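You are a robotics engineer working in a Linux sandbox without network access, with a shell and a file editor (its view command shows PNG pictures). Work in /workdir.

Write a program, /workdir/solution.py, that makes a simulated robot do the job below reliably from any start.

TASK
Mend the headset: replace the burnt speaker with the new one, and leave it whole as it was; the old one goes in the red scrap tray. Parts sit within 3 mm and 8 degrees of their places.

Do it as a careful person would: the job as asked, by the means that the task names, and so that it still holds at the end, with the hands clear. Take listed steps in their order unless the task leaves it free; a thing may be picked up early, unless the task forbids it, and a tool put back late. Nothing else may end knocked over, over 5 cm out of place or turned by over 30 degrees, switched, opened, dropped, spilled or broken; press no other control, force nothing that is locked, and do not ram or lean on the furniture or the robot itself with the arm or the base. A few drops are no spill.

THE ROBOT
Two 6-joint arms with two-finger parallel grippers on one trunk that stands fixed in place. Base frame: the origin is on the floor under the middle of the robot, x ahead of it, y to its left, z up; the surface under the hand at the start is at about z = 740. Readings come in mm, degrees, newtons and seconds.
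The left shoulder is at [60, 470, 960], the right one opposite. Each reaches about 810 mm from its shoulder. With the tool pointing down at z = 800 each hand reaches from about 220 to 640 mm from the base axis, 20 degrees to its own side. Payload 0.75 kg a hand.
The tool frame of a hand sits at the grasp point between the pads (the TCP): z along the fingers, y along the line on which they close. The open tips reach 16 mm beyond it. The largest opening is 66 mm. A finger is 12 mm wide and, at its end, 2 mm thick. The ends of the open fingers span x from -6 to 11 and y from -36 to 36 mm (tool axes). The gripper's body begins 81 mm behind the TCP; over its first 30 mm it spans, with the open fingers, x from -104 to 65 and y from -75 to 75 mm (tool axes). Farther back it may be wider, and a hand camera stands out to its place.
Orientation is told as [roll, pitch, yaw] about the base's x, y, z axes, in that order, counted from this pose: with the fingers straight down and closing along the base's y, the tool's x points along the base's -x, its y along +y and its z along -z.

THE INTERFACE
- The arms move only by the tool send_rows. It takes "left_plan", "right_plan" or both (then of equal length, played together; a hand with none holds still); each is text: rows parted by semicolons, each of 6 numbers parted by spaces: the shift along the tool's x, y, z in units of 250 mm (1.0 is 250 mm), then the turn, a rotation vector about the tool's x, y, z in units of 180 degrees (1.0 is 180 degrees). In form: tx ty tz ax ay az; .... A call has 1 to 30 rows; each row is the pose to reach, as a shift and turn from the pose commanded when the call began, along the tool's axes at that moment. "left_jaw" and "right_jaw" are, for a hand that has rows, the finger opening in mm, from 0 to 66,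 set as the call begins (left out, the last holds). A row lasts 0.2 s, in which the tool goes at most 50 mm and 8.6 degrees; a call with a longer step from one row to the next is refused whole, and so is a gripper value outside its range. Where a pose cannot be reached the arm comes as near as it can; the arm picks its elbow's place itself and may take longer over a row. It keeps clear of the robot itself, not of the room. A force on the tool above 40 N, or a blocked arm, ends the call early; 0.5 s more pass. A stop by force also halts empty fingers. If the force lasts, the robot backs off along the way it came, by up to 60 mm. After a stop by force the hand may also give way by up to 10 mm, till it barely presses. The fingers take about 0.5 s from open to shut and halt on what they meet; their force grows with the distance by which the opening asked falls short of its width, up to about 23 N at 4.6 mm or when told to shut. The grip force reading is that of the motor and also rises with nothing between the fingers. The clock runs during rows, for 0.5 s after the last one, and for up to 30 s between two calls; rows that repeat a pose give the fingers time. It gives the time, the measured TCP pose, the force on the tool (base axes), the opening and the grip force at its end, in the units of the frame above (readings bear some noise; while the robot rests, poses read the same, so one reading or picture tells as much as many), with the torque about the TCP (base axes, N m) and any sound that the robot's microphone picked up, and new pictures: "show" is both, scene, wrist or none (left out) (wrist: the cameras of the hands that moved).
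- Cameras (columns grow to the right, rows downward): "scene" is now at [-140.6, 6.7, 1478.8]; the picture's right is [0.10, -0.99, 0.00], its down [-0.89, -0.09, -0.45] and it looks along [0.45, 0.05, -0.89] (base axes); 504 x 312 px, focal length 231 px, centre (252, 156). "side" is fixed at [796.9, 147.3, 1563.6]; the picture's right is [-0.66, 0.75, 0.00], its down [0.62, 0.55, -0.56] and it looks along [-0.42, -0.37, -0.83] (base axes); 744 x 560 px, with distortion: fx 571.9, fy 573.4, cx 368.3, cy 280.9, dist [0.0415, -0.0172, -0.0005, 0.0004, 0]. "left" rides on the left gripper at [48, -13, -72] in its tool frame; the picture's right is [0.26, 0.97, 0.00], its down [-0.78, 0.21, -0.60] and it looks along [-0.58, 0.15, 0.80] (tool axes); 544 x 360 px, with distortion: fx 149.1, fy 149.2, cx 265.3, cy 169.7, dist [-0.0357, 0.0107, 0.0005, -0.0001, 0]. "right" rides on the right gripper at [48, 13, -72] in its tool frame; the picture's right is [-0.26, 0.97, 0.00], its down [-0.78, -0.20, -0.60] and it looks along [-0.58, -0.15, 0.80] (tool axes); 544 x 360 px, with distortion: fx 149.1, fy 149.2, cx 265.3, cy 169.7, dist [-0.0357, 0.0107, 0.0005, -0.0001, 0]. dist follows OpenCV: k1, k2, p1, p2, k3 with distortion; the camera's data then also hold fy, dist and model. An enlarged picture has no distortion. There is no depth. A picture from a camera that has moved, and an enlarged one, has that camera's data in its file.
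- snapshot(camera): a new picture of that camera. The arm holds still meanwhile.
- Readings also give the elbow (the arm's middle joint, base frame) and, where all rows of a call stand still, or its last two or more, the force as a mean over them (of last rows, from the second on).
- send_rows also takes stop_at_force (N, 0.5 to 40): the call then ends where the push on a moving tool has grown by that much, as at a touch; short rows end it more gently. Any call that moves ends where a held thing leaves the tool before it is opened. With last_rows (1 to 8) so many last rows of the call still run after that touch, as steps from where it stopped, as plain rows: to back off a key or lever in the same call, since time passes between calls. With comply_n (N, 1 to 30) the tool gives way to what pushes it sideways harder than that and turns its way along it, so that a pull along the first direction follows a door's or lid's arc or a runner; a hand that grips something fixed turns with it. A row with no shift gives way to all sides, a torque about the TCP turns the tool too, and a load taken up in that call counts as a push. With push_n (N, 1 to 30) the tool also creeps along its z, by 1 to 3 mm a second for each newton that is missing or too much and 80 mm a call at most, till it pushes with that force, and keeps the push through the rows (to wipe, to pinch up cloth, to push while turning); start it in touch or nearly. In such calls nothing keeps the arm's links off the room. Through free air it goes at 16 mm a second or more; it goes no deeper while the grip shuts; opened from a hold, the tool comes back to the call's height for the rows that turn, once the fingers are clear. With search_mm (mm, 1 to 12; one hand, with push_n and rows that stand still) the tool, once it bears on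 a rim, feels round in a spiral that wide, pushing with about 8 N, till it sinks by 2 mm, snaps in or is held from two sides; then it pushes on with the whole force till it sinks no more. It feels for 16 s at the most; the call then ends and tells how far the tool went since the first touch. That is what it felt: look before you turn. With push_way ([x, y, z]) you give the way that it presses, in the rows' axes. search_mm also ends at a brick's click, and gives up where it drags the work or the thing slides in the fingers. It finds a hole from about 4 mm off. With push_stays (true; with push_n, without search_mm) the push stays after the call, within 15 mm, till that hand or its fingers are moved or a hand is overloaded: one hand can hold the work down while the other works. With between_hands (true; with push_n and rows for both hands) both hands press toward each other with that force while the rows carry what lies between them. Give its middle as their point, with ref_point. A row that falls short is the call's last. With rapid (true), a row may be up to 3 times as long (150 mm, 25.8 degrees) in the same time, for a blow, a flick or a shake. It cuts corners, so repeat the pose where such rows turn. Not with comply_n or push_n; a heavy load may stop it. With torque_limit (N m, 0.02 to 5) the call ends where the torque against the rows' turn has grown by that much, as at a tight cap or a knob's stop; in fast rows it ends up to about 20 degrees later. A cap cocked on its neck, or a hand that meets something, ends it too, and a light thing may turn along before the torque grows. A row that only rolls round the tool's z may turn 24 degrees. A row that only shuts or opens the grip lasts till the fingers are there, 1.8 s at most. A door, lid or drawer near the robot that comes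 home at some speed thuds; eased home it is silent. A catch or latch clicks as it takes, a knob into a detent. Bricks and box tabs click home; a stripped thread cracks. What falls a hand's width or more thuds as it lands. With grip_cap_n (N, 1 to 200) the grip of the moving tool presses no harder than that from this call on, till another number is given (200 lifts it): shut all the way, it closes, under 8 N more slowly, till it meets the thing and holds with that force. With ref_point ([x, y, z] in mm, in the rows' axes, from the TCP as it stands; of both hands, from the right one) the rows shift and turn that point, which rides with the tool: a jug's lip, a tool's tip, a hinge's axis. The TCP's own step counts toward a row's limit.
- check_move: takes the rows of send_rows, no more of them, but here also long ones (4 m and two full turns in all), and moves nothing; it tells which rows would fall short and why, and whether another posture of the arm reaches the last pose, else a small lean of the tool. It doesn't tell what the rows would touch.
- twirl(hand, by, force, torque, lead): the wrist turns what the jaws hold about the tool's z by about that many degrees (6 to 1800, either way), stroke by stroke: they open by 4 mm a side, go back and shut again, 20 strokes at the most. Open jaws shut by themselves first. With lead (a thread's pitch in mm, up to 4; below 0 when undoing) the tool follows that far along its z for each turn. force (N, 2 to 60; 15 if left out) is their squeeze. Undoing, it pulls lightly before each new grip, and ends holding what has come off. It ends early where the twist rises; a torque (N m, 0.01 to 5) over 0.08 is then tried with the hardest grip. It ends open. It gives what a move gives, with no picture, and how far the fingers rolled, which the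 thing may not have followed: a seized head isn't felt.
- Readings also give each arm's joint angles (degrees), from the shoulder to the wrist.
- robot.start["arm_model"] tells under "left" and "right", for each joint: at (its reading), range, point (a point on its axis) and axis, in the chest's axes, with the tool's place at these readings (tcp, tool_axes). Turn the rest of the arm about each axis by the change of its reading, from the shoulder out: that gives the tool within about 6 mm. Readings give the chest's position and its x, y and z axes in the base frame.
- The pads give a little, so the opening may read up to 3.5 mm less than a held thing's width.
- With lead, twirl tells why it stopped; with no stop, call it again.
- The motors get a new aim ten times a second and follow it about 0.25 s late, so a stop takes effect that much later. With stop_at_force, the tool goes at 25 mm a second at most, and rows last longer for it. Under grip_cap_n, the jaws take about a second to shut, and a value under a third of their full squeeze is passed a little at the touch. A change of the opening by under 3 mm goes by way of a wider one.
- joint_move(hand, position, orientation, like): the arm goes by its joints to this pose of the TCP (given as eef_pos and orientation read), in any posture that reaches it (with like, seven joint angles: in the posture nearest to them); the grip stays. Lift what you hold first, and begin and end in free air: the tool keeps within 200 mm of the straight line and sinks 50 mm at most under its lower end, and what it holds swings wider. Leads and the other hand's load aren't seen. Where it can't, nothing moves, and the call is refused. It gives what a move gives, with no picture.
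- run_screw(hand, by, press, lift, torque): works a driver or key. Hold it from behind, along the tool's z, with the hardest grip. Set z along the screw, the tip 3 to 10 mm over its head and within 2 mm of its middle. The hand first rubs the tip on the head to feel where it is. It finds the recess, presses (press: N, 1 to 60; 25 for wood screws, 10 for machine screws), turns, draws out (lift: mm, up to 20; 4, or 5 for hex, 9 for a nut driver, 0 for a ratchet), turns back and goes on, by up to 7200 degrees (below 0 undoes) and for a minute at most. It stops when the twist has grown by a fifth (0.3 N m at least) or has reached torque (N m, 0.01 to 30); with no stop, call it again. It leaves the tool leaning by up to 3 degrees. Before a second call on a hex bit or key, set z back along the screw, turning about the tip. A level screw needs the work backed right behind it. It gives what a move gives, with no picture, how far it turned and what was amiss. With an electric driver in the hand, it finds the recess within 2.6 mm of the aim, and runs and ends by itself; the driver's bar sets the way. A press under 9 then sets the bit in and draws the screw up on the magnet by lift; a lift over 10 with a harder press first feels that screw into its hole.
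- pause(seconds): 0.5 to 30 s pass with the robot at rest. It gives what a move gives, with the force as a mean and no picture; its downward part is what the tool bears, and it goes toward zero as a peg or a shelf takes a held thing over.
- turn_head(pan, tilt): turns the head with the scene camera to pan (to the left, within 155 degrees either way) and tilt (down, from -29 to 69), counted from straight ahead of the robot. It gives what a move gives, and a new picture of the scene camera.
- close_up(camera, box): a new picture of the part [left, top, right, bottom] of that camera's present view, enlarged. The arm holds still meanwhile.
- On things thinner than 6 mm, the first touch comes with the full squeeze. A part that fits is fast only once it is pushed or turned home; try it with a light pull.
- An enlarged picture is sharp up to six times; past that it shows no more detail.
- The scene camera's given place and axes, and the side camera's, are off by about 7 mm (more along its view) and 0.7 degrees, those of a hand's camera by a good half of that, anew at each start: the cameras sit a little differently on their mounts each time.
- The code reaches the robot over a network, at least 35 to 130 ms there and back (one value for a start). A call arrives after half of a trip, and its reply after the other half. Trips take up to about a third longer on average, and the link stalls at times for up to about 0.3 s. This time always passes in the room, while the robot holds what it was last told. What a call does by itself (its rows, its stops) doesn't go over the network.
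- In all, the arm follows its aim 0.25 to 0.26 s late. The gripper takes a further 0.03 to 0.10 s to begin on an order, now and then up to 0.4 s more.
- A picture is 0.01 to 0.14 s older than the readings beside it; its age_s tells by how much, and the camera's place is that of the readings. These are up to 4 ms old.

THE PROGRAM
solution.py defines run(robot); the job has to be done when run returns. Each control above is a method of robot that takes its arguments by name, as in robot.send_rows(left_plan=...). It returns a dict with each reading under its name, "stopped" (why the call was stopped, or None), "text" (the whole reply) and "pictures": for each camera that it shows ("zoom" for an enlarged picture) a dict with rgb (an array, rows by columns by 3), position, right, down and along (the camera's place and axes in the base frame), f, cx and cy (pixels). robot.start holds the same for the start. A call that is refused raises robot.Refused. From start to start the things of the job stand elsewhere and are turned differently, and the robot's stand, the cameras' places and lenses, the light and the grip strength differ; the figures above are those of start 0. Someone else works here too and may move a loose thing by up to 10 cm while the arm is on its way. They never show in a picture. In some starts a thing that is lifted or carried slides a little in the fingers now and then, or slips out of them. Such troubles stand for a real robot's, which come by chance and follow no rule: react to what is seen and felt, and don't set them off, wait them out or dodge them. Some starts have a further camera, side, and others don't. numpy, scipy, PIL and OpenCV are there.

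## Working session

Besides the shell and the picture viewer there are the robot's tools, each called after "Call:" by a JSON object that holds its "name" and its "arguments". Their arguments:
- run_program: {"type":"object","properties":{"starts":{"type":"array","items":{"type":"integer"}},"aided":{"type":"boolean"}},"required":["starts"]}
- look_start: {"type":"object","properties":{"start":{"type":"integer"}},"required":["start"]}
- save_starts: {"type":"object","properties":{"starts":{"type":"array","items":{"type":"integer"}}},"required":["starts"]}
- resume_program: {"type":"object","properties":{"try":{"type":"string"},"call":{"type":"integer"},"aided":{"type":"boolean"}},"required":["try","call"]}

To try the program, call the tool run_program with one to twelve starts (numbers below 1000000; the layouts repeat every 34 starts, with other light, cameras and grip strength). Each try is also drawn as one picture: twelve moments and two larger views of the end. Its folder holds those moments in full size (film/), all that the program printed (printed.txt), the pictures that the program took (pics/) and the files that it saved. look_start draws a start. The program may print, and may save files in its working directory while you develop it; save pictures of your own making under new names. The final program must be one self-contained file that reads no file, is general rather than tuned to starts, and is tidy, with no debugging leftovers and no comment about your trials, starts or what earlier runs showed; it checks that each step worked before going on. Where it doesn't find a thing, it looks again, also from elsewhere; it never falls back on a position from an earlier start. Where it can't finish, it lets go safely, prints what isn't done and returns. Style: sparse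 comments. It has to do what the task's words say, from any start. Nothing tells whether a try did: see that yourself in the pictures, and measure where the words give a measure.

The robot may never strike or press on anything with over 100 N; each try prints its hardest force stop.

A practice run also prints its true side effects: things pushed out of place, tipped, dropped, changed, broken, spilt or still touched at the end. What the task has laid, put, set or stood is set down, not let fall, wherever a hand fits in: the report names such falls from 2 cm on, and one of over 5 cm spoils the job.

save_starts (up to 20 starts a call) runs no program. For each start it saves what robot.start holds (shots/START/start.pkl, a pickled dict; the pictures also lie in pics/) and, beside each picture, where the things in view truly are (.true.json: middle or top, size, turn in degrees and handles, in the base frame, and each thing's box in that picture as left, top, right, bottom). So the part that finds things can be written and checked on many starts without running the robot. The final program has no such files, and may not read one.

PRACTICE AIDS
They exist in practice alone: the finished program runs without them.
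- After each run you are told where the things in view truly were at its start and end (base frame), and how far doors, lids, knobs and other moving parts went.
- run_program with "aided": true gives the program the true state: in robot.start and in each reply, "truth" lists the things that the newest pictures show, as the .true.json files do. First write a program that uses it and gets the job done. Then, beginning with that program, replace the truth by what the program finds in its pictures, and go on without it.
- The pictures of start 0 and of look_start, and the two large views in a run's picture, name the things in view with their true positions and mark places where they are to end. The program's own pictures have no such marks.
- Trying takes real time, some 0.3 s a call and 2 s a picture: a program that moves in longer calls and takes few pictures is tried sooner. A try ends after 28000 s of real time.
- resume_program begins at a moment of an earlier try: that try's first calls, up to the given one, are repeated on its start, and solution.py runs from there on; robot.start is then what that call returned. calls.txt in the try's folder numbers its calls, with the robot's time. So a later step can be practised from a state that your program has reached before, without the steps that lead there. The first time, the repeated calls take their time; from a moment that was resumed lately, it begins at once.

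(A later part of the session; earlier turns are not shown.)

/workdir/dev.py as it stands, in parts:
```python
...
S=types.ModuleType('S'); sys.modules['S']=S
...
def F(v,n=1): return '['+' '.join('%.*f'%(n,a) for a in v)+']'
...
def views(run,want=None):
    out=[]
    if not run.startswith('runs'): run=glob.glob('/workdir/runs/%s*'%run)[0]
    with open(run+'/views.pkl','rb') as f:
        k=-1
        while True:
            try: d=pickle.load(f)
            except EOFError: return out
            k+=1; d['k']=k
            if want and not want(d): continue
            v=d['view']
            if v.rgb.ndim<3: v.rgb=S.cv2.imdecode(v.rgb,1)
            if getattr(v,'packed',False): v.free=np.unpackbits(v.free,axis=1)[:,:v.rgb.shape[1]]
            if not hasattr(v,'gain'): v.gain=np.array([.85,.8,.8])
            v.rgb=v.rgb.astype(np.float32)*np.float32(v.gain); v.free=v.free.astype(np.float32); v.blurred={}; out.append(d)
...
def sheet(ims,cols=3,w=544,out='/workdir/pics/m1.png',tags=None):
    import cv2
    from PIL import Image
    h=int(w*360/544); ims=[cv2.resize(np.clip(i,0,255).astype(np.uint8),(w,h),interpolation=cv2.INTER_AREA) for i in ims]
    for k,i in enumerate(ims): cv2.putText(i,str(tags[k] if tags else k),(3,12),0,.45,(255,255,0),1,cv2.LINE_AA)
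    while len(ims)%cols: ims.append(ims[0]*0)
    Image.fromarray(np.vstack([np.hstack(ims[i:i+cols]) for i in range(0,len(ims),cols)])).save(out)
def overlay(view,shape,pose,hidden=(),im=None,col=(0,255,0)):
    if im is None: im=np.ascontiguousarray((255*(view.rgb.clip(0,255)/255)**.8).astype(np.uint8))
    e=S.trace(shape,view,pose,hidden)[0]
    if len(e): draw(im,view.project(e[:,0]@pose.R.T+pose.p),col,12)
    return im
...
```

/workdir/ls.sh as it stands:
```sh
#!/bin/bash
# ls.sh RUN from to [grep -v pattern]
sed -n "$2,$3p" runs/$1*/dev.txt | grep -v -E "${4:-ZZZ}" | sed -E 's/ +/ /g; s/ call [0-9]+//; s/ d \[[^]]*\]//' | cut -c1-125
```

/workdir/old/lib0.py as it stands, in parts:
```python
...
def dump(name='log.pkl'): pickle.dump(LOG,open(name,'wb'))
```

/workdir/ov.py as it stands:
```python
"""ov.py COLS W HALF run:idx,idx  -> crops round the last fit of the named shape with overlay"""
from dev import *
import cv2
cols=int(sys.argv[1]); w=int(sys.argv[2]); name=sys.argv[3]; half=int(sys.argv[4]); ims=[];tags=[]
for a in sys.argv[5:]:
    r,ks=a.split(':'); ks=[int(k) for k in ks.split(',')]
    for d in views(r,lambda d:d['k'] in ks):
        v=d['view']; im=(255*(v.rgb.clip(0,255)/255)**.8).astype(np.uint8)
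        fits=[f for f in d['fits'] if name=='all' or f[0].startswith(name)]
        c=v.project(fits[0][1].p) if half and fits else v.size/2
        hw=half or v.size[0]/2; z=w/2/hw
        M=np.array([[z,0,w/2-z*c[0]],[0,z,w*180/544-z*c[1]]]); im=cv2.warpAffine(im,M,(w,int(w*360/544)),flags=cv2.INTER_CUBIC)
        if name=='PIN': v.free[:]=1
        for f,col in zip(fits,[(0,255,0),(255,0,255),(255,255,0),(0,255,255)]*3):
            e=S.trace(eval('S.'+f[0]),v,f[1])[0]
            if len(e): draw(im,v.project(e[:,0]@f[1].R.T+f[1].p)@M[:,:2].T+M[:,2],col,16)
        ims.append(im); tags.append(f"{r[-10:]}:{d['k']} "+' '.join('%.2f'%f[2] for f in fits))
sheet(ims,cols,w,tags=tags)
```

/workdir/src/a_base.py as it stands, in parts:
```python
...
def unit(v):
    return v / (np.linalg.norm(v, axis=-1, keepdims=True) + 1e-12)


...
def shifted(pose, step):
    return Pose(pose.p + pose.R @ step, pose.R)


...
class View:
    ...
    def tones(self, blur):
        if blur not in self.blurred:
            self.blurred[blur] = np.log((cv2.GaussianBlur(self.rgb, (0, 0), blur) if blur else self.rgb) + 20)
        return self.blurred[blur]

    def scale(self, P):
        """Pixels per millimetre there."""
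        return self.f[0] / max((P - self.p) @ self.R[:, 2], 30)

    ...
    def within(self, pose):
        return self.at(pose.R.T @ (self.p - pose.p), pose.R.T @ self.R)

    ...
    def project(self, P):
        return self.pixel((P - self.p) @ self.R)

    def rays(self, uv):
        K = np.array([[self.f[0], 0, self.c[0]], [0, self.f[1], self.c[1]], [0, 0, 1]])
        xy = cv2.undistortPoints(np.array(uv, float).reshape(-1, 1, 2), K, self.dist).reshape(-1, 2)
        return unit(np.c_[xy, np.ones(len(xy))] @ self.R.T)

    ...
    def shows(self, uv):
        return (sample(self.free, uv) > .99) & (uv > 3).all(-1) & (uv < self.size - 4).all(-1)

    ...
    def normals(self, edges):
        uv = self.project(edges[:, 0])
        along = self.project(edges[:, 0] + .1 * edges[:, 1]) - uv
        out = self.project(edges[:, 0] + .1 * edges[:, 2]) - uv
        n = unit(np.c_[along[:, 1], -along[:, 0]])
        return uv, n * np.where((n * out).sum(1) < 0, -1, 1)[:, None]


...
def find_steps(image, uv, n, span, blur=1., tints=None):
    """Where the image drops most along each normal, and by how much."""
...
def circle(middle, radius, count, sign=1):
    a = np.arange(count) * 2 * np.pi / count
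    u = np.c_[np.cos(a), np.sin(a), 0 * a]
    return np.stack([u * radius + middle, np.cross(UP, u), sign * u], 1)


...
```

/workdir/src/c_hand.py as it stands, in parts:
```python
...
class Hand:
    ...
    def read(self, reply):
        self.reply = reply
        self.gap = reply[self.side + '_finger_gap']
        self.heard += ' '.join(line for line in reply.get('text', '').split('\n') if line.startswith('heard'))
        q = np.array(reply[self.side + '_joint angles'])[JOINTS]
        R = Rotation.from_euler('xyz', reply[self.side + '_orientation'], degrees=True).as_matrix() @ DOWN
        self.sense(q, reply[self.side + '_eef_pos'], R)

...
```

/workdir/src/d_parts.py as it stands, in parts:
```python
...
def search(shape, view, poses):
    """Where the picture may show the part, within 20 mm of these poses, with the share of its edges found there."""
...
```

View /workdir/pics/m1.png

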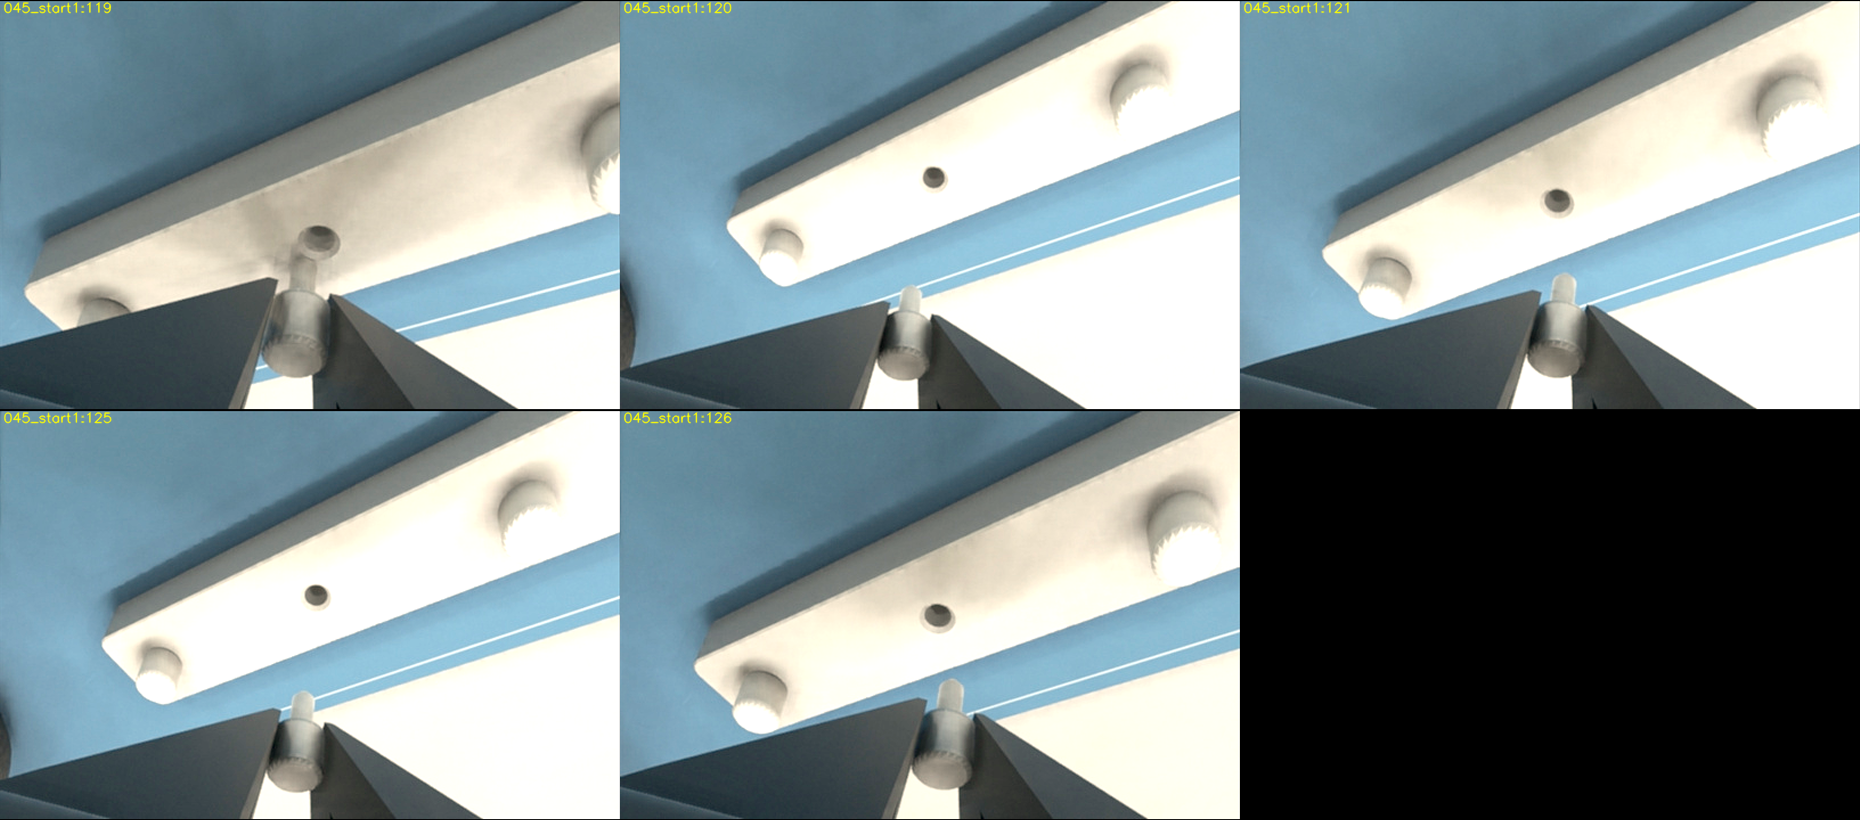

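```bash
cd /workdir && sed -i "s|run=glob.glob('/workdir/runs/%s\*'%run)\[0\]|run=sorted(glob.glob('/workdir/runs/%s*'%run),key=len)[0]|" dev.py && sed -i 's|runs/$1\*/dev.txt|runs/$1/dev.txt|' ls.sh && python3 ov.py 3 620 CUP 0 045_start1:118,119,121,125,126,133
```

```text
(no output)
```

View /workdir/pics/m1.png

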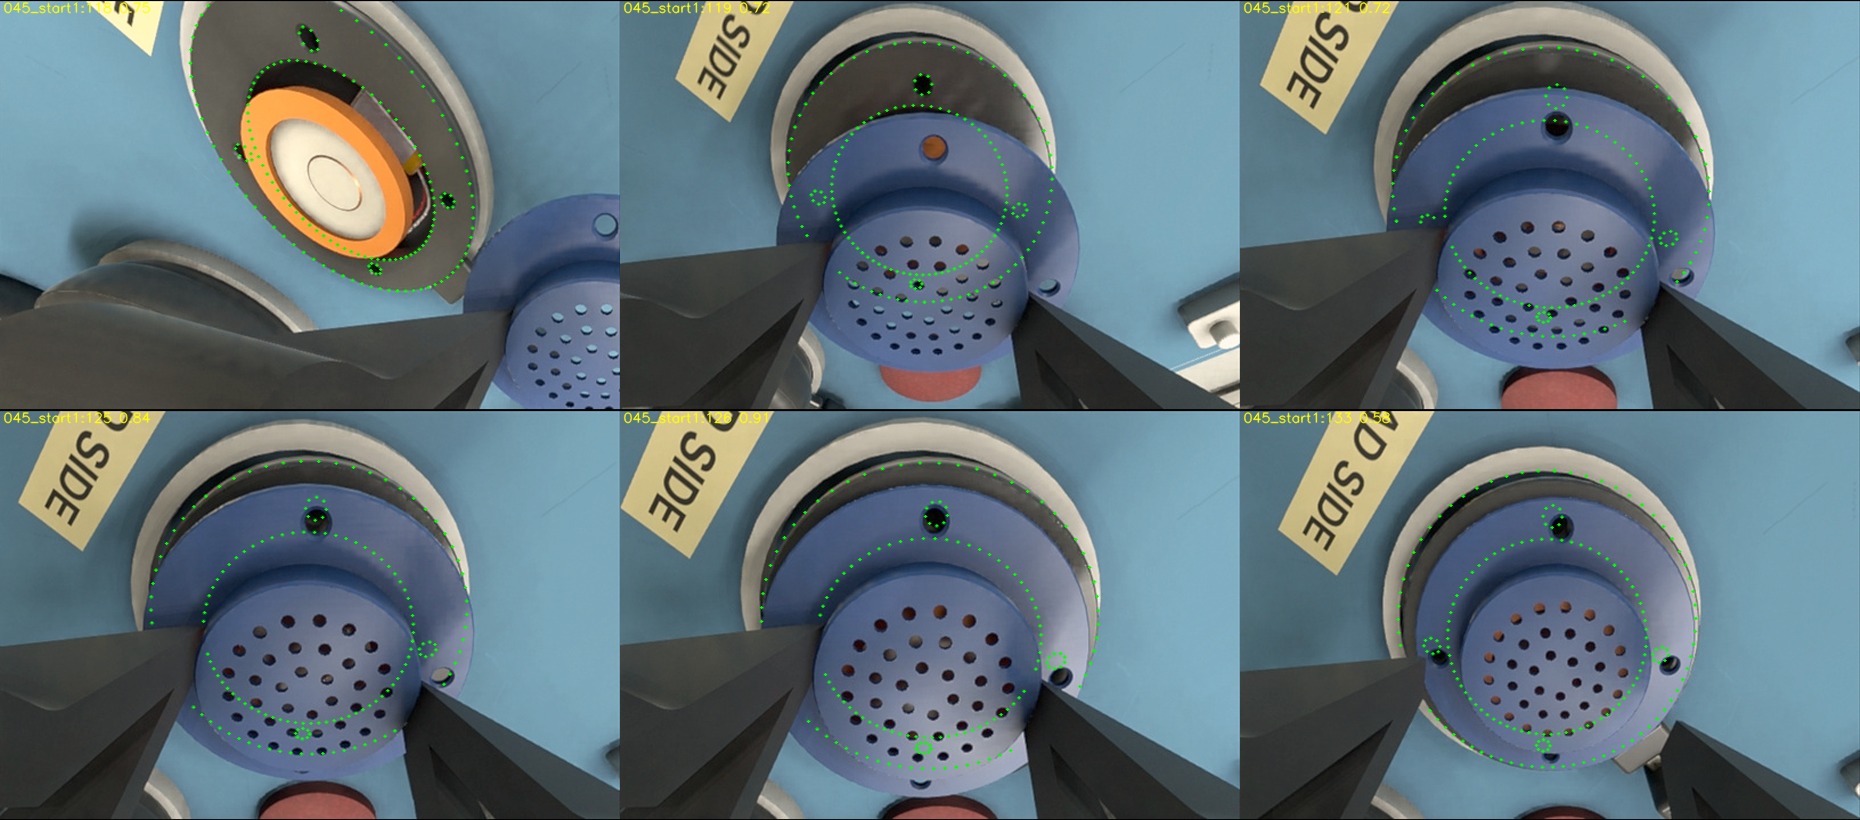

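```bash
cd /workdir && cat > ring.py <<'EOF'
from dev import *
import cv2
# outer white/blue boundary points as rays, in the frame of the seated plate (before any pull => cup in its nominal place)
data=[]
for d in sorted(glob.glob('runs/045_*')):
    vs=views(d,lambda x:x['tag']=='zoom' and x['k']<32 and any(f[0]=='PLATE' and f[2]>.8 for f in x['fits']) and x['time']<135)
    for v in vs[:3]:
        P=[f for f in v['fits'] if f[0]=='PLATE'][-1][1]; view=v['view']
        cup=S.Pose(P.p-[0,0,6],np.eye(3)); loc=view.within(cup)
        e=S.circle(np.array([0,0,-16.]),48,120); ok=loc.shows(loc.project(e[:,0]))
        near=(e[:,2]@S.unit(loc.p*[1,1,0])>-.2); e=e[ok&near]
        uv,n=loc.normals(e); seen,drop=S.find_steps(loc.tones(0),uv,n,6*view.scale(P.p),1.5,np.tile([1.,0,-1],(len(e),1)))
        ok=(drop>.2)&loc.shows(seen)
        data.append((d[-2:],loc.p,loc.rays(seen[ok]),P))
pickle.dump(data,open('ring.pkl','wb'))
for s,p,r,P in data:
    out=[]
    for z in(-16,-12,-8):
        Q=p+r*((z-p[2])/r[:,2])[:,None]; rad=np.hypot(Q[:,0],Q[:,1]); ca=(S.unit(Q*[1,1,0])@S.unit(p*[1,1,0]))
        out.append('%.1f/%.1f'%(np.median(rad[ca>.8]),np.median(rad[ca<.4]) if (ca<.4).any() else 0))
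    print(s,len(r),'cam %.0f %.0f'%(np.hypot(*p[:2]),p[2]),*out,F(P.p))
EOF
python3 ring.py
```

```text
t0 68 cam 52 120 47.3/49.1 47.4/47.9 47.6/46.6 [-1.0 -1.6 777.3]
t0 5 cam 44 101 nan/50.1 nan/48.4 nan/46.6 [-0.1 -1.1 777.1]
t0 2 cam 44 90 nan/50.8 nan/48.7 nan/46.6 [-0.4 -1.0 776.7]
t1 68 cam 50 120 47.1/49.8 47.1/48.7 47.2/47.8 [-1.2 -1.8 774.8]
t1 62 cam 111 96 45.9/50.9 48.1/48.8 50.2/47.7 [0.3 -0.2 774.6]
t1 59 cam 112 92 45.9/50.7 48.2/48.8 50.4/47.7 [-0.1 -0.2 774.4]
11 54 cam 58 106 46.5/49.9 46.8/48.6 46.9/47.2 [-1.4 -2.8 774.9]
11 54 cam 100 103 46.0/49.6 47.7/48.2 49.3/46.9 [0.3 -0.2 774.7]
11 50 cam 101 92 46.0/50.7 48.0/53.0 49.7/52.3 [0.0 -0.1 774.8]
13 55 cam 63 105 46.7/50.0 47.3/49.0 47.5/48.1 [-0.6 -0.1 774.9]
13 63 cam 114 94 46.6/51.2 48.9/49.2 51.0/48.0 [0.2 -1.0 774.5]
13 54 cam 114 82 46.6/51.6 49.1/49.2 51.5/47.4 [-0.2 -0.9 774.0]
17 68 cam 48 123 47.2/49.6 47.1/48.4 47.1/47.1 [-1.3 -1.4 775.0]
17 62 cam 108 99 46.4/50.8 48.4/49.0 50.3/47.8 [0.3 -0.8 774.7]
17 53 cam 107 92 46.4/50.3 48.5/49.9 50.4/48.3 [0.0 -0.9 774.6]
18 68 cam 52 120 47.3/49.9 47.4/48.7 47.5/47.4 [-1.4 -1.0 775.1]
18 62 cam 110 106 46.7/50.0 48.7/48.5 50.5/47.5 [-0.3 -1.0 775.2]
18 61 cam 111 95 46.7/50.4 48.9/48.8 50.9/47.5 [-0.9 -1.1 774.6]
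24 68 cam 51 122 47.1/49.0 47.2/47.8 47.4/46.6 [0.0 0.2 777.8]
24 61 cam 107 104 47.0/49.2 48.8/48.1 50.6/47.3 [1.0 -0.5 777.2]
24 62 cam 111 96 47.1/49.5 49.2/48.4 51.2/47.2 [0.9 -0.2 777.1]
27 63 cam 55 120 46.6/49.7 46.9/48.4 47.1/47.2 [-0.7 -0.1 775.3]
27 63 cam 113 102 45.8/50.6 47.9/48.6 50.0/47.1 [0.0 0.1 774.7]
27 54 cam 113 90 45.9/49.2 48.2/47.9 50.5/47.0 [-0.2 -0.1 774.5]
t3 67 cam 46 118 47.4/49.8 47.3/48.6 47.2/47.7 [-0.8 -0.4 775.2]
t3 64 cam 105 104 46.6/50.1 48.5/48.5 50.1/47.6 [0.5 -0.8 775.1]
t3 60 cam 105 92 46.7/49.9 48.7/48.6 50.6/47.6 [0.1 -0.7 774.5]
t5 68 cam 50 114 46.7/49.1 46.8/49.0 46.9/47.9 [0.1 0.5 777.1]
t7 55 cam 65 108 47.0/49.4 47.3/48.7 47.9/47.4 [-0.3 0.1 777.3]
t7 62 cam 109 101 46.9/49.6 48.9/48.2 50.7/47.2 [0.9 -0.3 777.1]
t8 67 cam 50 126 47.5/49.7 47.5/48.5 47.5/47.2 [-1.4 -1.3 774.8]
t8 62 cam 103 95 46.9/50.0 48.6/47.9 50.3/46.8 [-0.0 -0.1 777.0]
t8 60 cam 103 94 46.9/49.8 48.6/48.2 50.4/46.9 [-0.5 -0.1 776.7]
numpy/_core/fromnumeric.py:3860: RuntimeWarning: Mean of empty slice.
  return _methods._mean(a, axis=axis, dtype=dtype,
numpy/_core/_methods.py:144: RuntimeWarning: invalid value encountered in scalar divide
  ret = ret.dtype.type(ret / rcount)
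```

```bash
cd /workdir && cat > ring2.py <<'EOF'
from dev import *
import re
RING=[S.Solid([(47.2,4.5),(47.2,-4.5)],S.ORANGE)]
def ring(v,front):
    view=v['view']
    return S.fit(RING,view,S.Pose(np.array([0,0,757.5]),np.eye(3)),(2.5,2.5,2.5,.4,.4,.1),front)
for d in sorted(glob.glob('runs/%s_*'%sys.argv[1]),key=lambda d:int(d.split('start')[1])):
    if sys.argv[2:] and d.split('start')[1] not in sys.argv[2:]: continue
    lines=open(d+'/dev.txt').read().split('\n'); want={}; k=None; on=False
    for n,l in enumerate(lines):
        m=re.search(r'zoom #(\d+)',l)
        if m:
            k=int(m.group(1))
            if on and 'lowered' in lines[n-1]: want[kp]='pre'; want[k]='low '+lines[n-1].split()[-1]
            kp=k
        if 'SEATED' in l and (on or gk): want[k]='SEAT '+l.split()[2]
        if 'CARRY' in l: on='plate' in l and n>700; gk='gasket' in l
    if not want: continue
    print('##',d[-2:]); g=None; cnt=0
    for v in views(d,lambda x:x['k'] in want):
        f={f[0]:f for f in v['fits']}
        front=[(S.PLATE,f['PLATE'][1])] if 'PLATE' in f else []
        r,q=ring(v,front)
        if 'GASKET' in f and 'PLATE' not in f:
            g=f['GASKET'][1].p-r.p; print(' gasket',v['k'],F(g),'cup',F(f['CUP'][1].p-r.p),'ring',F(r.p),'%.2f'%q,want[v['k']]); continue
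        cnt+=1
        if cnt>9: break
        P=f['PLATE'][1]; o=S.shifted(P,-6*S.UP).p-r.p-g+[0,0,7]; ah=S.unit((v['pose'].p-v['view'].p)*[1,1,0]); ah=S.unit(-v['pose'].R[:,0]*[1,1,0]); lf=np.cross(S.UP,ah)
        tl=P.R[:,2]
        print('  ',v['k'],want[v['k']],'ahead %.1f left %.1f z %.1f'%(o@ah,o@lf,o[2]),'tilt fwd %.0f left %.0f'%(57*tl@ah,57*tl@lf),'ring',F(r.p),'%.2f'%q)
EOF
python3 ring2.py 045
```

```text
## t0
 gasket 170 [-0.2 -0.2 23.2] cup [1.2 0.9 15.4] ring [-1.9 -1.5 756.9] 0.59 SEAT False
 gasket 180 [0.9 1.0 22.6] cup [1.1 1.0 15.2] ring [-1.4 -1.4 757.1] 0.58 SEAT False
 gasket 188 [1.3 0.6 21.1] cup [1.1 1.3 15.4] ring [-1.4 -1.5 757.2] 0.66 SEAT True
   195 pre ahead -0.7 left 1.9 z 14.9 tilt fwd 1 left 1 ring [-1.5 0.9 756.7] 0.98
   196 low 8.2 ahead 1.1 left 1.9 z 9.2 tilt fwd -0 left 1 ring [-1.3 0.7 756.5] 0.96
   201 pre ahead 0.4 left 2.0 z 16.1 tilt fwd -0 left 0 ring [-1.4 0.9 756.6] 0.93
   202 low 7.5 ahead -0.2 left 1.6 z 9.0 tilt fwd -2 left 1 ring [-1.3 0.7 756.6] 0.96
   205 pre ahead -0.0 left 1.1 z 16.7 tilt fwd 0 left 0 ring [-1.4 0.9 756.4] 0.93
   206 low -0.2 ahead 0.8 left -0.6 z 0.8 tilt fwd -1 left 1 ring [-1.5 0.8 756.9] 1.00
   207 SEAT True ahead 0.8 left -0.5 z 0.1 tilt fwd -0 left -0 ring [-1.6 0.6 757.0] 0.98
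## t1
 gasket 113 [0.7 0.1 21.2] cup [1.0 0.5 15.4] ring [-1.5 -1.4 756.8] 0.65 SEAT True
   121 pre ahead -1.4 left 1.7 z 13.8 tilt fwd 1 left -0 ring [-0.8 -0.4 757.1] 1.00
   122 low 7.3 ahead 0.1 left 0.1 z 6.6 tilt fwd -5 left -0 ring [-0.7 -0.6 757.2] 0.98
   125 pre ahead -2.4 left 1.0 z 12.5 tilt fwd 0 left -1 ring [-0.7 -0.6 757.4] 1.00
   126 low 6.2 ahead -0.8 left 0.8 z 5.6 tilt fwd -8 left -0 ring [-0.9 -0.6 757.3] 0.96
   131 pre ahead -1.4 left 0.8 z 13.9 tilt fwd 0 left -1 ring [-0.8 -0.5 757.4] 1.00
   132 low 6.9 ahead -1.2 left 1.1 z 6.0 tilt fwd 10 left -2 ring [-1.0 -0.7 757.5] 1.00
   133 SEAT False ahead -0.5 left 2.8 z -0.5 tilt fwd 0 left -1 ring [-0.6 -0.6 757.4] 0.98
   143 pre ahead 0.3 left 2.2 z 14.3 tilt fwd -1 left -1 ring [-1.7 -0.4 757.0] 1.00
   144 low 11.8 ahead 0.8 left 2.2 z 10.8 tilt fwd -2 left -1 ring [-1.7 -0.3 756.8] 0.98
## t3
 gasket 120 [0.4 2.5 20.5] cup [1.0 2.3 14.5] ring [-0.9 -0.6 758.5] 0.62 SEAT True
   127 pre ahead -0.2 left -1.7 z 16.6 tilt fwd 1 left -1 ring [-0.9 0.0 756.2] 1.00
   128 low 8.3 ahead 0.1 left -1.9 z 9.6 tilt fwd 0 left -2 ring [-0.5 -0.0 756.3] 0.95
   135 pre ahead -0.4 left -1.5 z 15.8 tilt fwd 0 left -1 ring [-1.1 -0.2 756.2] 0.98
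   136 low 7.6 ahead -0.4 left -1.9 z 9.4 tilt fwd -1 left -2 ring [-0.4 0.0 756.3] 0.98
   139 pre ahead -0.4 left -1.9 z 17.1 tilt fwd 0 left -1 ring [-1.2 -0.1 756.1] 1.00
   140 low 8.7 ahead -0.7 left -2.7 z 9.9 tilt fwd 1 left -1 ring [-0.6 -0.4 756.4] 1.00
   141 SEAT False ahead -0.8 left -2.6 z 8.1 tilt fwd -6 left -8 ring [-1.3 -0.1 756.8] 1.00
   152 pre ahead -0.3 left -2.4 z 14.3 tilt fwd 0 left -1 ring [-1.4 -2.3 757.5] 0.95
   153 low 10.4 ahead -0.5 left -3.1 z 9.7 tilt fwd -1 left -1 ring [-1.3 -2.1 757.6] 0.88
## t5
 gasket 146 [3.4 4.2 23.4] cup [2.9 4.1 17.4] ring [-1.4 -0.9 756.8] 0.58 SEAT True
   155 pre ahead -1.2 left 0.1 z 15.5 tilt fwd 1 left -0 ring [-2.2 -2.0 757.7] 1.00
   156 low 0.1 ahead -0.4 left -0.3 z 0.5 tilt fwd -1 left -0 ring [-2.3 -1.6 757.7] 0.97
   157 SEAT True ahead -0.5 left -0.3 z -0.5 tilt fwd 1 left -0 ring [-2.3 -1.6 758.0] 1.00
## t7
 gasket 129 [1.7 2.9 21.3] cup [1.6 2.8 15.1] ring [-1.1 -0.6 757.4] 0.71 SEAT True
   138 pre ahead -0.8 left -1.4 z 13.0 tilt fwd 1 left -0 ring [-1.6 -0.2 757.1] 0.87
   139 low 10.4 ahead -0.1 left -1.7 z 9.4 tilt fwd 0 left -0 ring [-1.1 -0.2 757.4] 0.90
   142 pre ahead -0.0 left -0.9 z 15.0 tilt fwd 1 left -0 ring [-1.6 -0.3 757.0] 1.00
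   143 low 10.0 ahead 0.7 left -1.7 z 9.4 tilt fwd 1 left -0 ring [-1.3 -0.1 757.3] 0.90
   146 pre ahead -0.4 left -1.7 z 14.5 tilt fwd 1 left 0 ring [-1.2 -0.1 757.4] 0.92
   147 low 10.0 ahead 0.5 left -2.0 z 9.3 tilt fwd 1 left -0 ring [-0.9 -0.1 757.2] 0.97
   148 SEAT False ahead 1.5 left 0.3 z -0.5 tilt fwd 1 left -0 ring [-1.7 0.5 757.3] 0.93
   157 pre ahead -1.5 left -2.3 z 15.6 tilt fwd -0 left -1 ring [-1.1 -0.1 757.4] 1.00
   158 low 8.0 ahead -1.3 left -2.4 z 8.5 tilt fwd -3 left -1 ring [-0.7 0.0 758.0] 0.97
## t8
 gasket 138 [0.9 2.0 21.4] cup [1.2 2.2 14.7] ring [-2.0 -0.4 756.8] 0.66 SEAT True
   148 pre ahead -2.7 left -0.1 z 14.1 tilt fwd -0 left -0 ring [-1.3 -0.3 758.3] 0.86
   149 low 11.2 ahead -2.2 left -0.3 z 9.3 tilt fwd -1 left -0 ring [-1.1 -0.2 758.5] 0.93
   152 pre ahead -2.5 left -1.2 z 14.0 tilt fwd -0 left -1 ring [-1.4 -0.3 758.6] 0.94
   153 low 11.3 ahead -1.8 left -1.4 z 8.9 tilt fwd -5 left -1 ring [-1.1 -0.4 757.7] 0.97
   158 pre ahead -3.3 left -0.6 z 12.9 tilt fwd -1 left -0 ring [-1.6 -0.1 758.5] 0.98
   159 low 10.4 ahead -2.5 left -0.7 z 8.4 tilt fwd -1 left 0 ring [-1.2 -0.2 758.6] 0.98
   160 SEAT False ahead -1.0 left -1.8 z 5.2 tilt fwd -9 left -1 ring [-1.9 -0.3 758.6] 0.98
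   169 pre ahead -2.3 left -0.5 z 13.7 tilt fwd -0 left 1 ring [-1.0 -2.5 756.5] 1.00
   170 low 9.5 ahead -2.0 left -1.0 z 8.4 tilt fwd -2 left 1 ring [-1.0 -2.4 756.6] 0.98
## 13
 gasket 116 [0.6 2.9 21.0] cup [1.6 2.4 14.3] ring [-1.6 -1.0 757.2] 0.66 SEAT True
   123 pre ahead 0.2 left -1.2 z 13.2 tilt fwd 0 left -1 ring [-0.8 -0.3 757.2] 0.95
   124 low 8.8 ahead 1.8 left 0.8 z 7.6 tilt fwd -3 left -1 ring [-0.6 -0.5 757.8] 0.90
   127 pre ahead 0.1 left -0.6 z 13.2 tilt fwd 1 left -0 ring [-0.8 -0.9 757.6] 0.93
   128 low 8.6 ahead 2.2 left 1.0 z 7.7 tilt fwd -2 left -1 ring [-0.7 -0.7 757.7] 0.92
   131 pre ahead 0.7 left -1.4 z 13.4 tilt fwd 0 left -1 ring [-0.4 -0.7 757.9] 0.91
   132 low 9.2 ahead 1.1 left -1.6 z 8.9 tilt fwd -0 left -2 ring [-0.4 -0.9 757.6] 0.96
   133 SEAT False ahead 1.9 left -0.0 z -0.3 tilt fwd 1 left -1 ring [-0.5 -0.7 757.6] 0.85
   142 pre ahead -0.2 left -0.6 z 14.1 tilt fwd -0 left -0 ring [-2.5 -1.3 756.2] 0.97
   143 low 9.1 ahead 1.8 left -0.7 z 8.8 tilt fwd -3 left -0 ring [-2.0 -1.1 756.6] 0.95
## 18
 gasket 108 [0.6 -0.8 23.0] cup [1.2 0.8 15.1] ring [-2.0 -1.8 757.5] 0.67 SEAT False
 gasket 116 [1.2 -0.2 21.1] cup [1.3 0.5 14.8] ring [-1.7 -1.5 757.2] 0.64 SEAT True
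   130 pre ahead -1.2 left 0.4 z 15.5 tilt fwd 1 left -1 ring [-1.6 -0.8 756.2] 0.89
   131 low 6.5 ahead 0.3 left 1.8 z 6.9 tilt fwd 1 left -2 ring [-1.3 -0.5 756.1] 0.80
   134 pre ahead -2.1 left -0.4 z 15.0 tilt fwd 1 left -1 ring [-1.5 -0.7 756.3] 0.84
   135 low 8.6 ahead -1.8 left -1.1 z 8.6 tilt fwd 0 left -2 ring [-1.5 -0.6 755.8] 0.83
   138 pre ahead -3.3 left -0.5 z 14.3 tilt fwd 1 left -1 ring [-1.8 -0.9 756.1] 0.83
   139 low 9.2 ahead -3.1 left -1.0 z 8.7 tilt fwd 1 left -2 ring [-1.2 -0.8 756.1] 0.80
   140 SEAT False ahead -3.1 left -1.7 z 6.0 tilt fwd -5 left -7 ring [-1.7 -0.6 756.4] 0.73
   147 pre ahead -1.3 left 0.4 z 12.9 tilt fwd -0 left -0 ring [-1.3 -0.6 756.7] 0.95
   148 low 0.7 ahead -1.0 left 0.1 z -0.4 tilt fwd 0 left -0 ring [-1.0 -0.8 756.7] 0.86
## 24
 gasket 104 [1.1 2.4 21.7] cup [1.4 2.6 15.2] ring [-1.5 -1.0 757.2] 0.72 SEAT True
   111 pre ahead -0.8 left 0.3 z 12.4 tilt fwd 0 left -1 ring [-1.6 -1.7 758.1] 1.00
   112 low 8.2 ahead 1.6 left 0.9 z 6.0 tilt fwd -3 left -1 ring [-1.7 -1.8 758.2] 0.98
   115 pre ahead -1.1 left -1.8 z 12.8 tilt fwd 0 left -0 ring [-1.3 -1.3 758.3] 1.00
   116 low 10.3 ahead -0.5 left -2.0 z 8.5 tilt fwd -1 left -2 ring [-1.6 -1.4 758.2] 1.00
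   119 pre ahead 0.4 left 0.6 z 14.1 tilt fwd 0 left -0 ring [-1.7 -1.1 757.8] 1.00
   120 low 1.3 ahead 1.2 left 0.1 z -0.7 tilt fwd 0 left -0 ring [-1.7 -1.4 757.8] 0.91
   121 SEAT True ahead 1.8 left -0.5 z -0.7 tilt fwd 1 left -0 ring [-1.4 -1.1 757.9] 0.91
```

```bash
cd /workdir && python3 - <<'EOF'
import re
s=open('ring2.py').read()
s=s.replace("    return S.fit(RING,view,S.Pose(np.array([0,0,757.5]),np.eye(3)),(2.5,2.5,2.5,.4,.4,.1),front)",
"""    front=list(front)+[([S.Solid([(43,0),(43,-10)])],S.Pose(np.array([0,0,771.]),np.eye(3)))]
    r=S.fit(RING,view,S.Pose(np.array([0,0,757.5]),np.eye(3)),(2.5,2.5,2.5,.4,.4,.1),front)
    if v['k'] in SHOW.get(d[-2:],()):
        im=overlay(view,RING,r[0],front); ims.append(im)
    return r""")
s=s.replace("for d in sorted","SHOW={'13':(116,123,133),'24':(104,121),'t7':(129,148),'t1':(113,133)};ims=[]\nfor d in sorted",1)
s+="sheet(ims,3,600)\n"
s=s.replace("if cnt>9: break","if cnt>9: break\n        if want[v['k']]=='pre': continue")
open('ring2.py','w').write(s)
EOF
python3 ring2.py 045 1 7 13 24 0 5 18
```

```text
## t0
 gasket 170 [-0.2 -0.3 23.0] cup [1.1 0.9 15.2] ring [-1.8 -1.5 757.1] 0.80 SEAT False
 gasket 180 [0.9 1.0 22.5] cup [1.1 1.0 15.2] ring [-1.4 -1.4 757.1] 0.87 SEAT False
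 gasket 188 [1.3 0.6 21.1] cup [1.1 1.3 15.4] ring [-1.4 -1.5 757.2] 0.92 SEAT True
   196 low 8.2 ahead 1.1 left 1.9 z 9.3 tilt fwd -0 left 1 ring [-1.4 0.7 756.4] 0.98
   202 low 7.5 ahead -0.1 left 1.6 z 9.0 tilt fwd -2 left 1 ring [-1.3 0.7 756.6] 0.95
   206 low -0.2 ahead 0.8 left -0.6 z 0.8 tilt fwd -1 left 1 ring [-1.5 0.8 756.9] 1.00
   207 SEAT True ahead 0.8 left -0.5 z 0.2 tilt fwd -0 left -0 ring [-1.6 0.6 756.9] 0.98
## t1
 gasket 113 [0.7 0.1 21.2] cup [1.0 0.5 15.4] ring [-1.5 -1.4 756.8] 0.93 SEAT True
   122 low 7.3 ahead 0.1 left 0.1 z 6.6 tilt fwd -5 left -0 ring [-0.7 -0.6 757.3] 1.00
   126 low 6.2 ahead -0.8 left 0.8 z 5.6 tilt fwd -8 left -0 ring [-0.9 -0.6 757.3] 1.00
   132 low 6.9 ahead -1.2 left 1.1 z 6.1 tilt fwd 10 left -2 ring [-1.0 -0.7 757.4] 1.00
   133 SEAT False ahead -0.5 left 2.8 z -0.6 tilt fwd 0 left -1 ring [-0.6 -0.6 757.5] 1.00
   144 low 11.8 ahead 0.9 left 2.2 z 10.9 tilt fwd -2 left -1 ring [-1.7 -0.3 756.7] 0.98
## t5
 gasket 146 [3.4 4.2 23.4] cup [2.9 4.1 17.4] ring [-1.4 -0.9 756.8] 0.95 SEAT True
   156 low 0.1 ahead -0.4 left -0.3 z 0.5 tilt fwd -1 left -0 ring [-2.3 -1.6 757.6] 1.00
   157 SEAT True ahead -0.5 left -0.3 z -0.6 tilt fwd 1 left -0 ring [-2.3 -1.6 758.0] 1.00
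## t7
 gasket 129 [1.7 2.9 21.3] cup [1.6 2.8 15.1] ring [-1.1 -0.6 757.4] 0.98 SEAT True
   139 low 10.4 ahead -0.1 left -1.7 z 9.4 tilt fwd 0 left -0 ring [-1.1 -0.2 757.4] 0.90
   143 low 10.0 ahead 0.6 left -1.7 z 9.4 tilt fwd 1 left -0 ring [-1.3 -0.1 757.3] 0.92
   147 low 10.0 ahead 0.5 left -2.0 z 9.3 tilt fwd 1 left -0 ring [-0.9 -0.1 757.2] 0.97
   148 SEAT False ahead 1.5 left 0.3 z -0.6 tilt fwd 1 left -0 ring [-1.7 0.5 757.3] 0.94
   158 low 8.0 ahead -1.3 left -2.4 z 8.6 tilt fwd -3 left -1 ring [-0.7 0.0 758.0] 0.97
## 13
 gasket 116 [0.6 2.9 21.0] cup [1.6 2.4 14.3] ring [-1.6 -1.0 757.2] 0.95 SEAT True
   124 low 8.8 ahead 1.8 left 0.8 z 7.6 tilt fwd -3 left -1 ring [-0.6 -0.5 757.8] 0.89
   128 low 8.6 ahead 2.2 left 1.0 z 7.7 tilt fwd -2 left -1 ring [-0.7 -0.7 757.7] 0.91
   132 low 9.2 ahead 1.1 left -1.6 z 8.9 tilt fwd -0 left -2 ring [-0.4 -0.9 757.6] 0.96
   133 SEAT False ahead 1.9 left -0.0 z -0.4 tilt fwd 1 left -1 ring [-0.5 -0.7 757.7] 0.90
   143 low 9.1 ahead 1.8 left -0.7 z 8.9 tilt fwd -3 left -0 ring [-2.0 -1.1 756.6] 0.92
## 18
 gasket 108 [0.6 -0.8 23.0] cup [1.2 0.8 15.1] ring [-2.0 -1.8 757.5] 0.95 SEAT False
 gasket 116 [1.2 -0.2 21.2] cup [1.3 0.5 14.9] ring [-1.8 -1.5 757.2] 0.83 SEAT True
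   131 low 6.5 ahead 0.3 left 1.8 z 6.8 tilt fwd 1 left -2 ring [-1.3 -0.5 756.2] 0.82
   135 low 8.6 ahead -1.8 left -1.1 z 8.6 tilt fwd 0 left -2 ring [-1.5 -0.6 755.8] 0.84
   139 low 9.2 ahead -3.1 left -1.1 z 8.7 tilt fwd 1 left -2 ring [-1.2 -0.8 756.1] 0.79
   140 SEAT False ahead -3.1 left -1.8 z 5.9 tilt fwd -5 left -7 ring [-1.7 -0.6 756.4] 0.77
   148 low 0.7 ahead -1.0 left 0.1 z -0.4 tilt fwd 0 left -0 ring [-1.0 -0.8 756.7] 0.95
## 24
 gasket 104 [1.1 2.4 21.5] cup [1.4 2.6 15.0] ring [-1.4 -1.0 757.4] 1.00 SEAT True
   112 low 8.2 ahead 1.6 left 0.9 z 6.1 tilt fwd -3 left -1 ring [-1.7 -1.7 758.3] 1.00
   116 low 10.3 ahead -0.5 left -2.0 z 8.6 tilt fwd -1 left -2 ring [-1.6 -1.4 758.3] 1.00
   120 low 1.3 ahead 1.3 left 0.1 z -0.5 tilt fwd 0 left -0 ring [-1.7 -1.4 757.8] 1.00
   121 SEAT True ahead 1.8 left -0.5 z -0.4 tilt fwd 1 left -0 ring [-1.5 -1.1 757.9] 1.00
```

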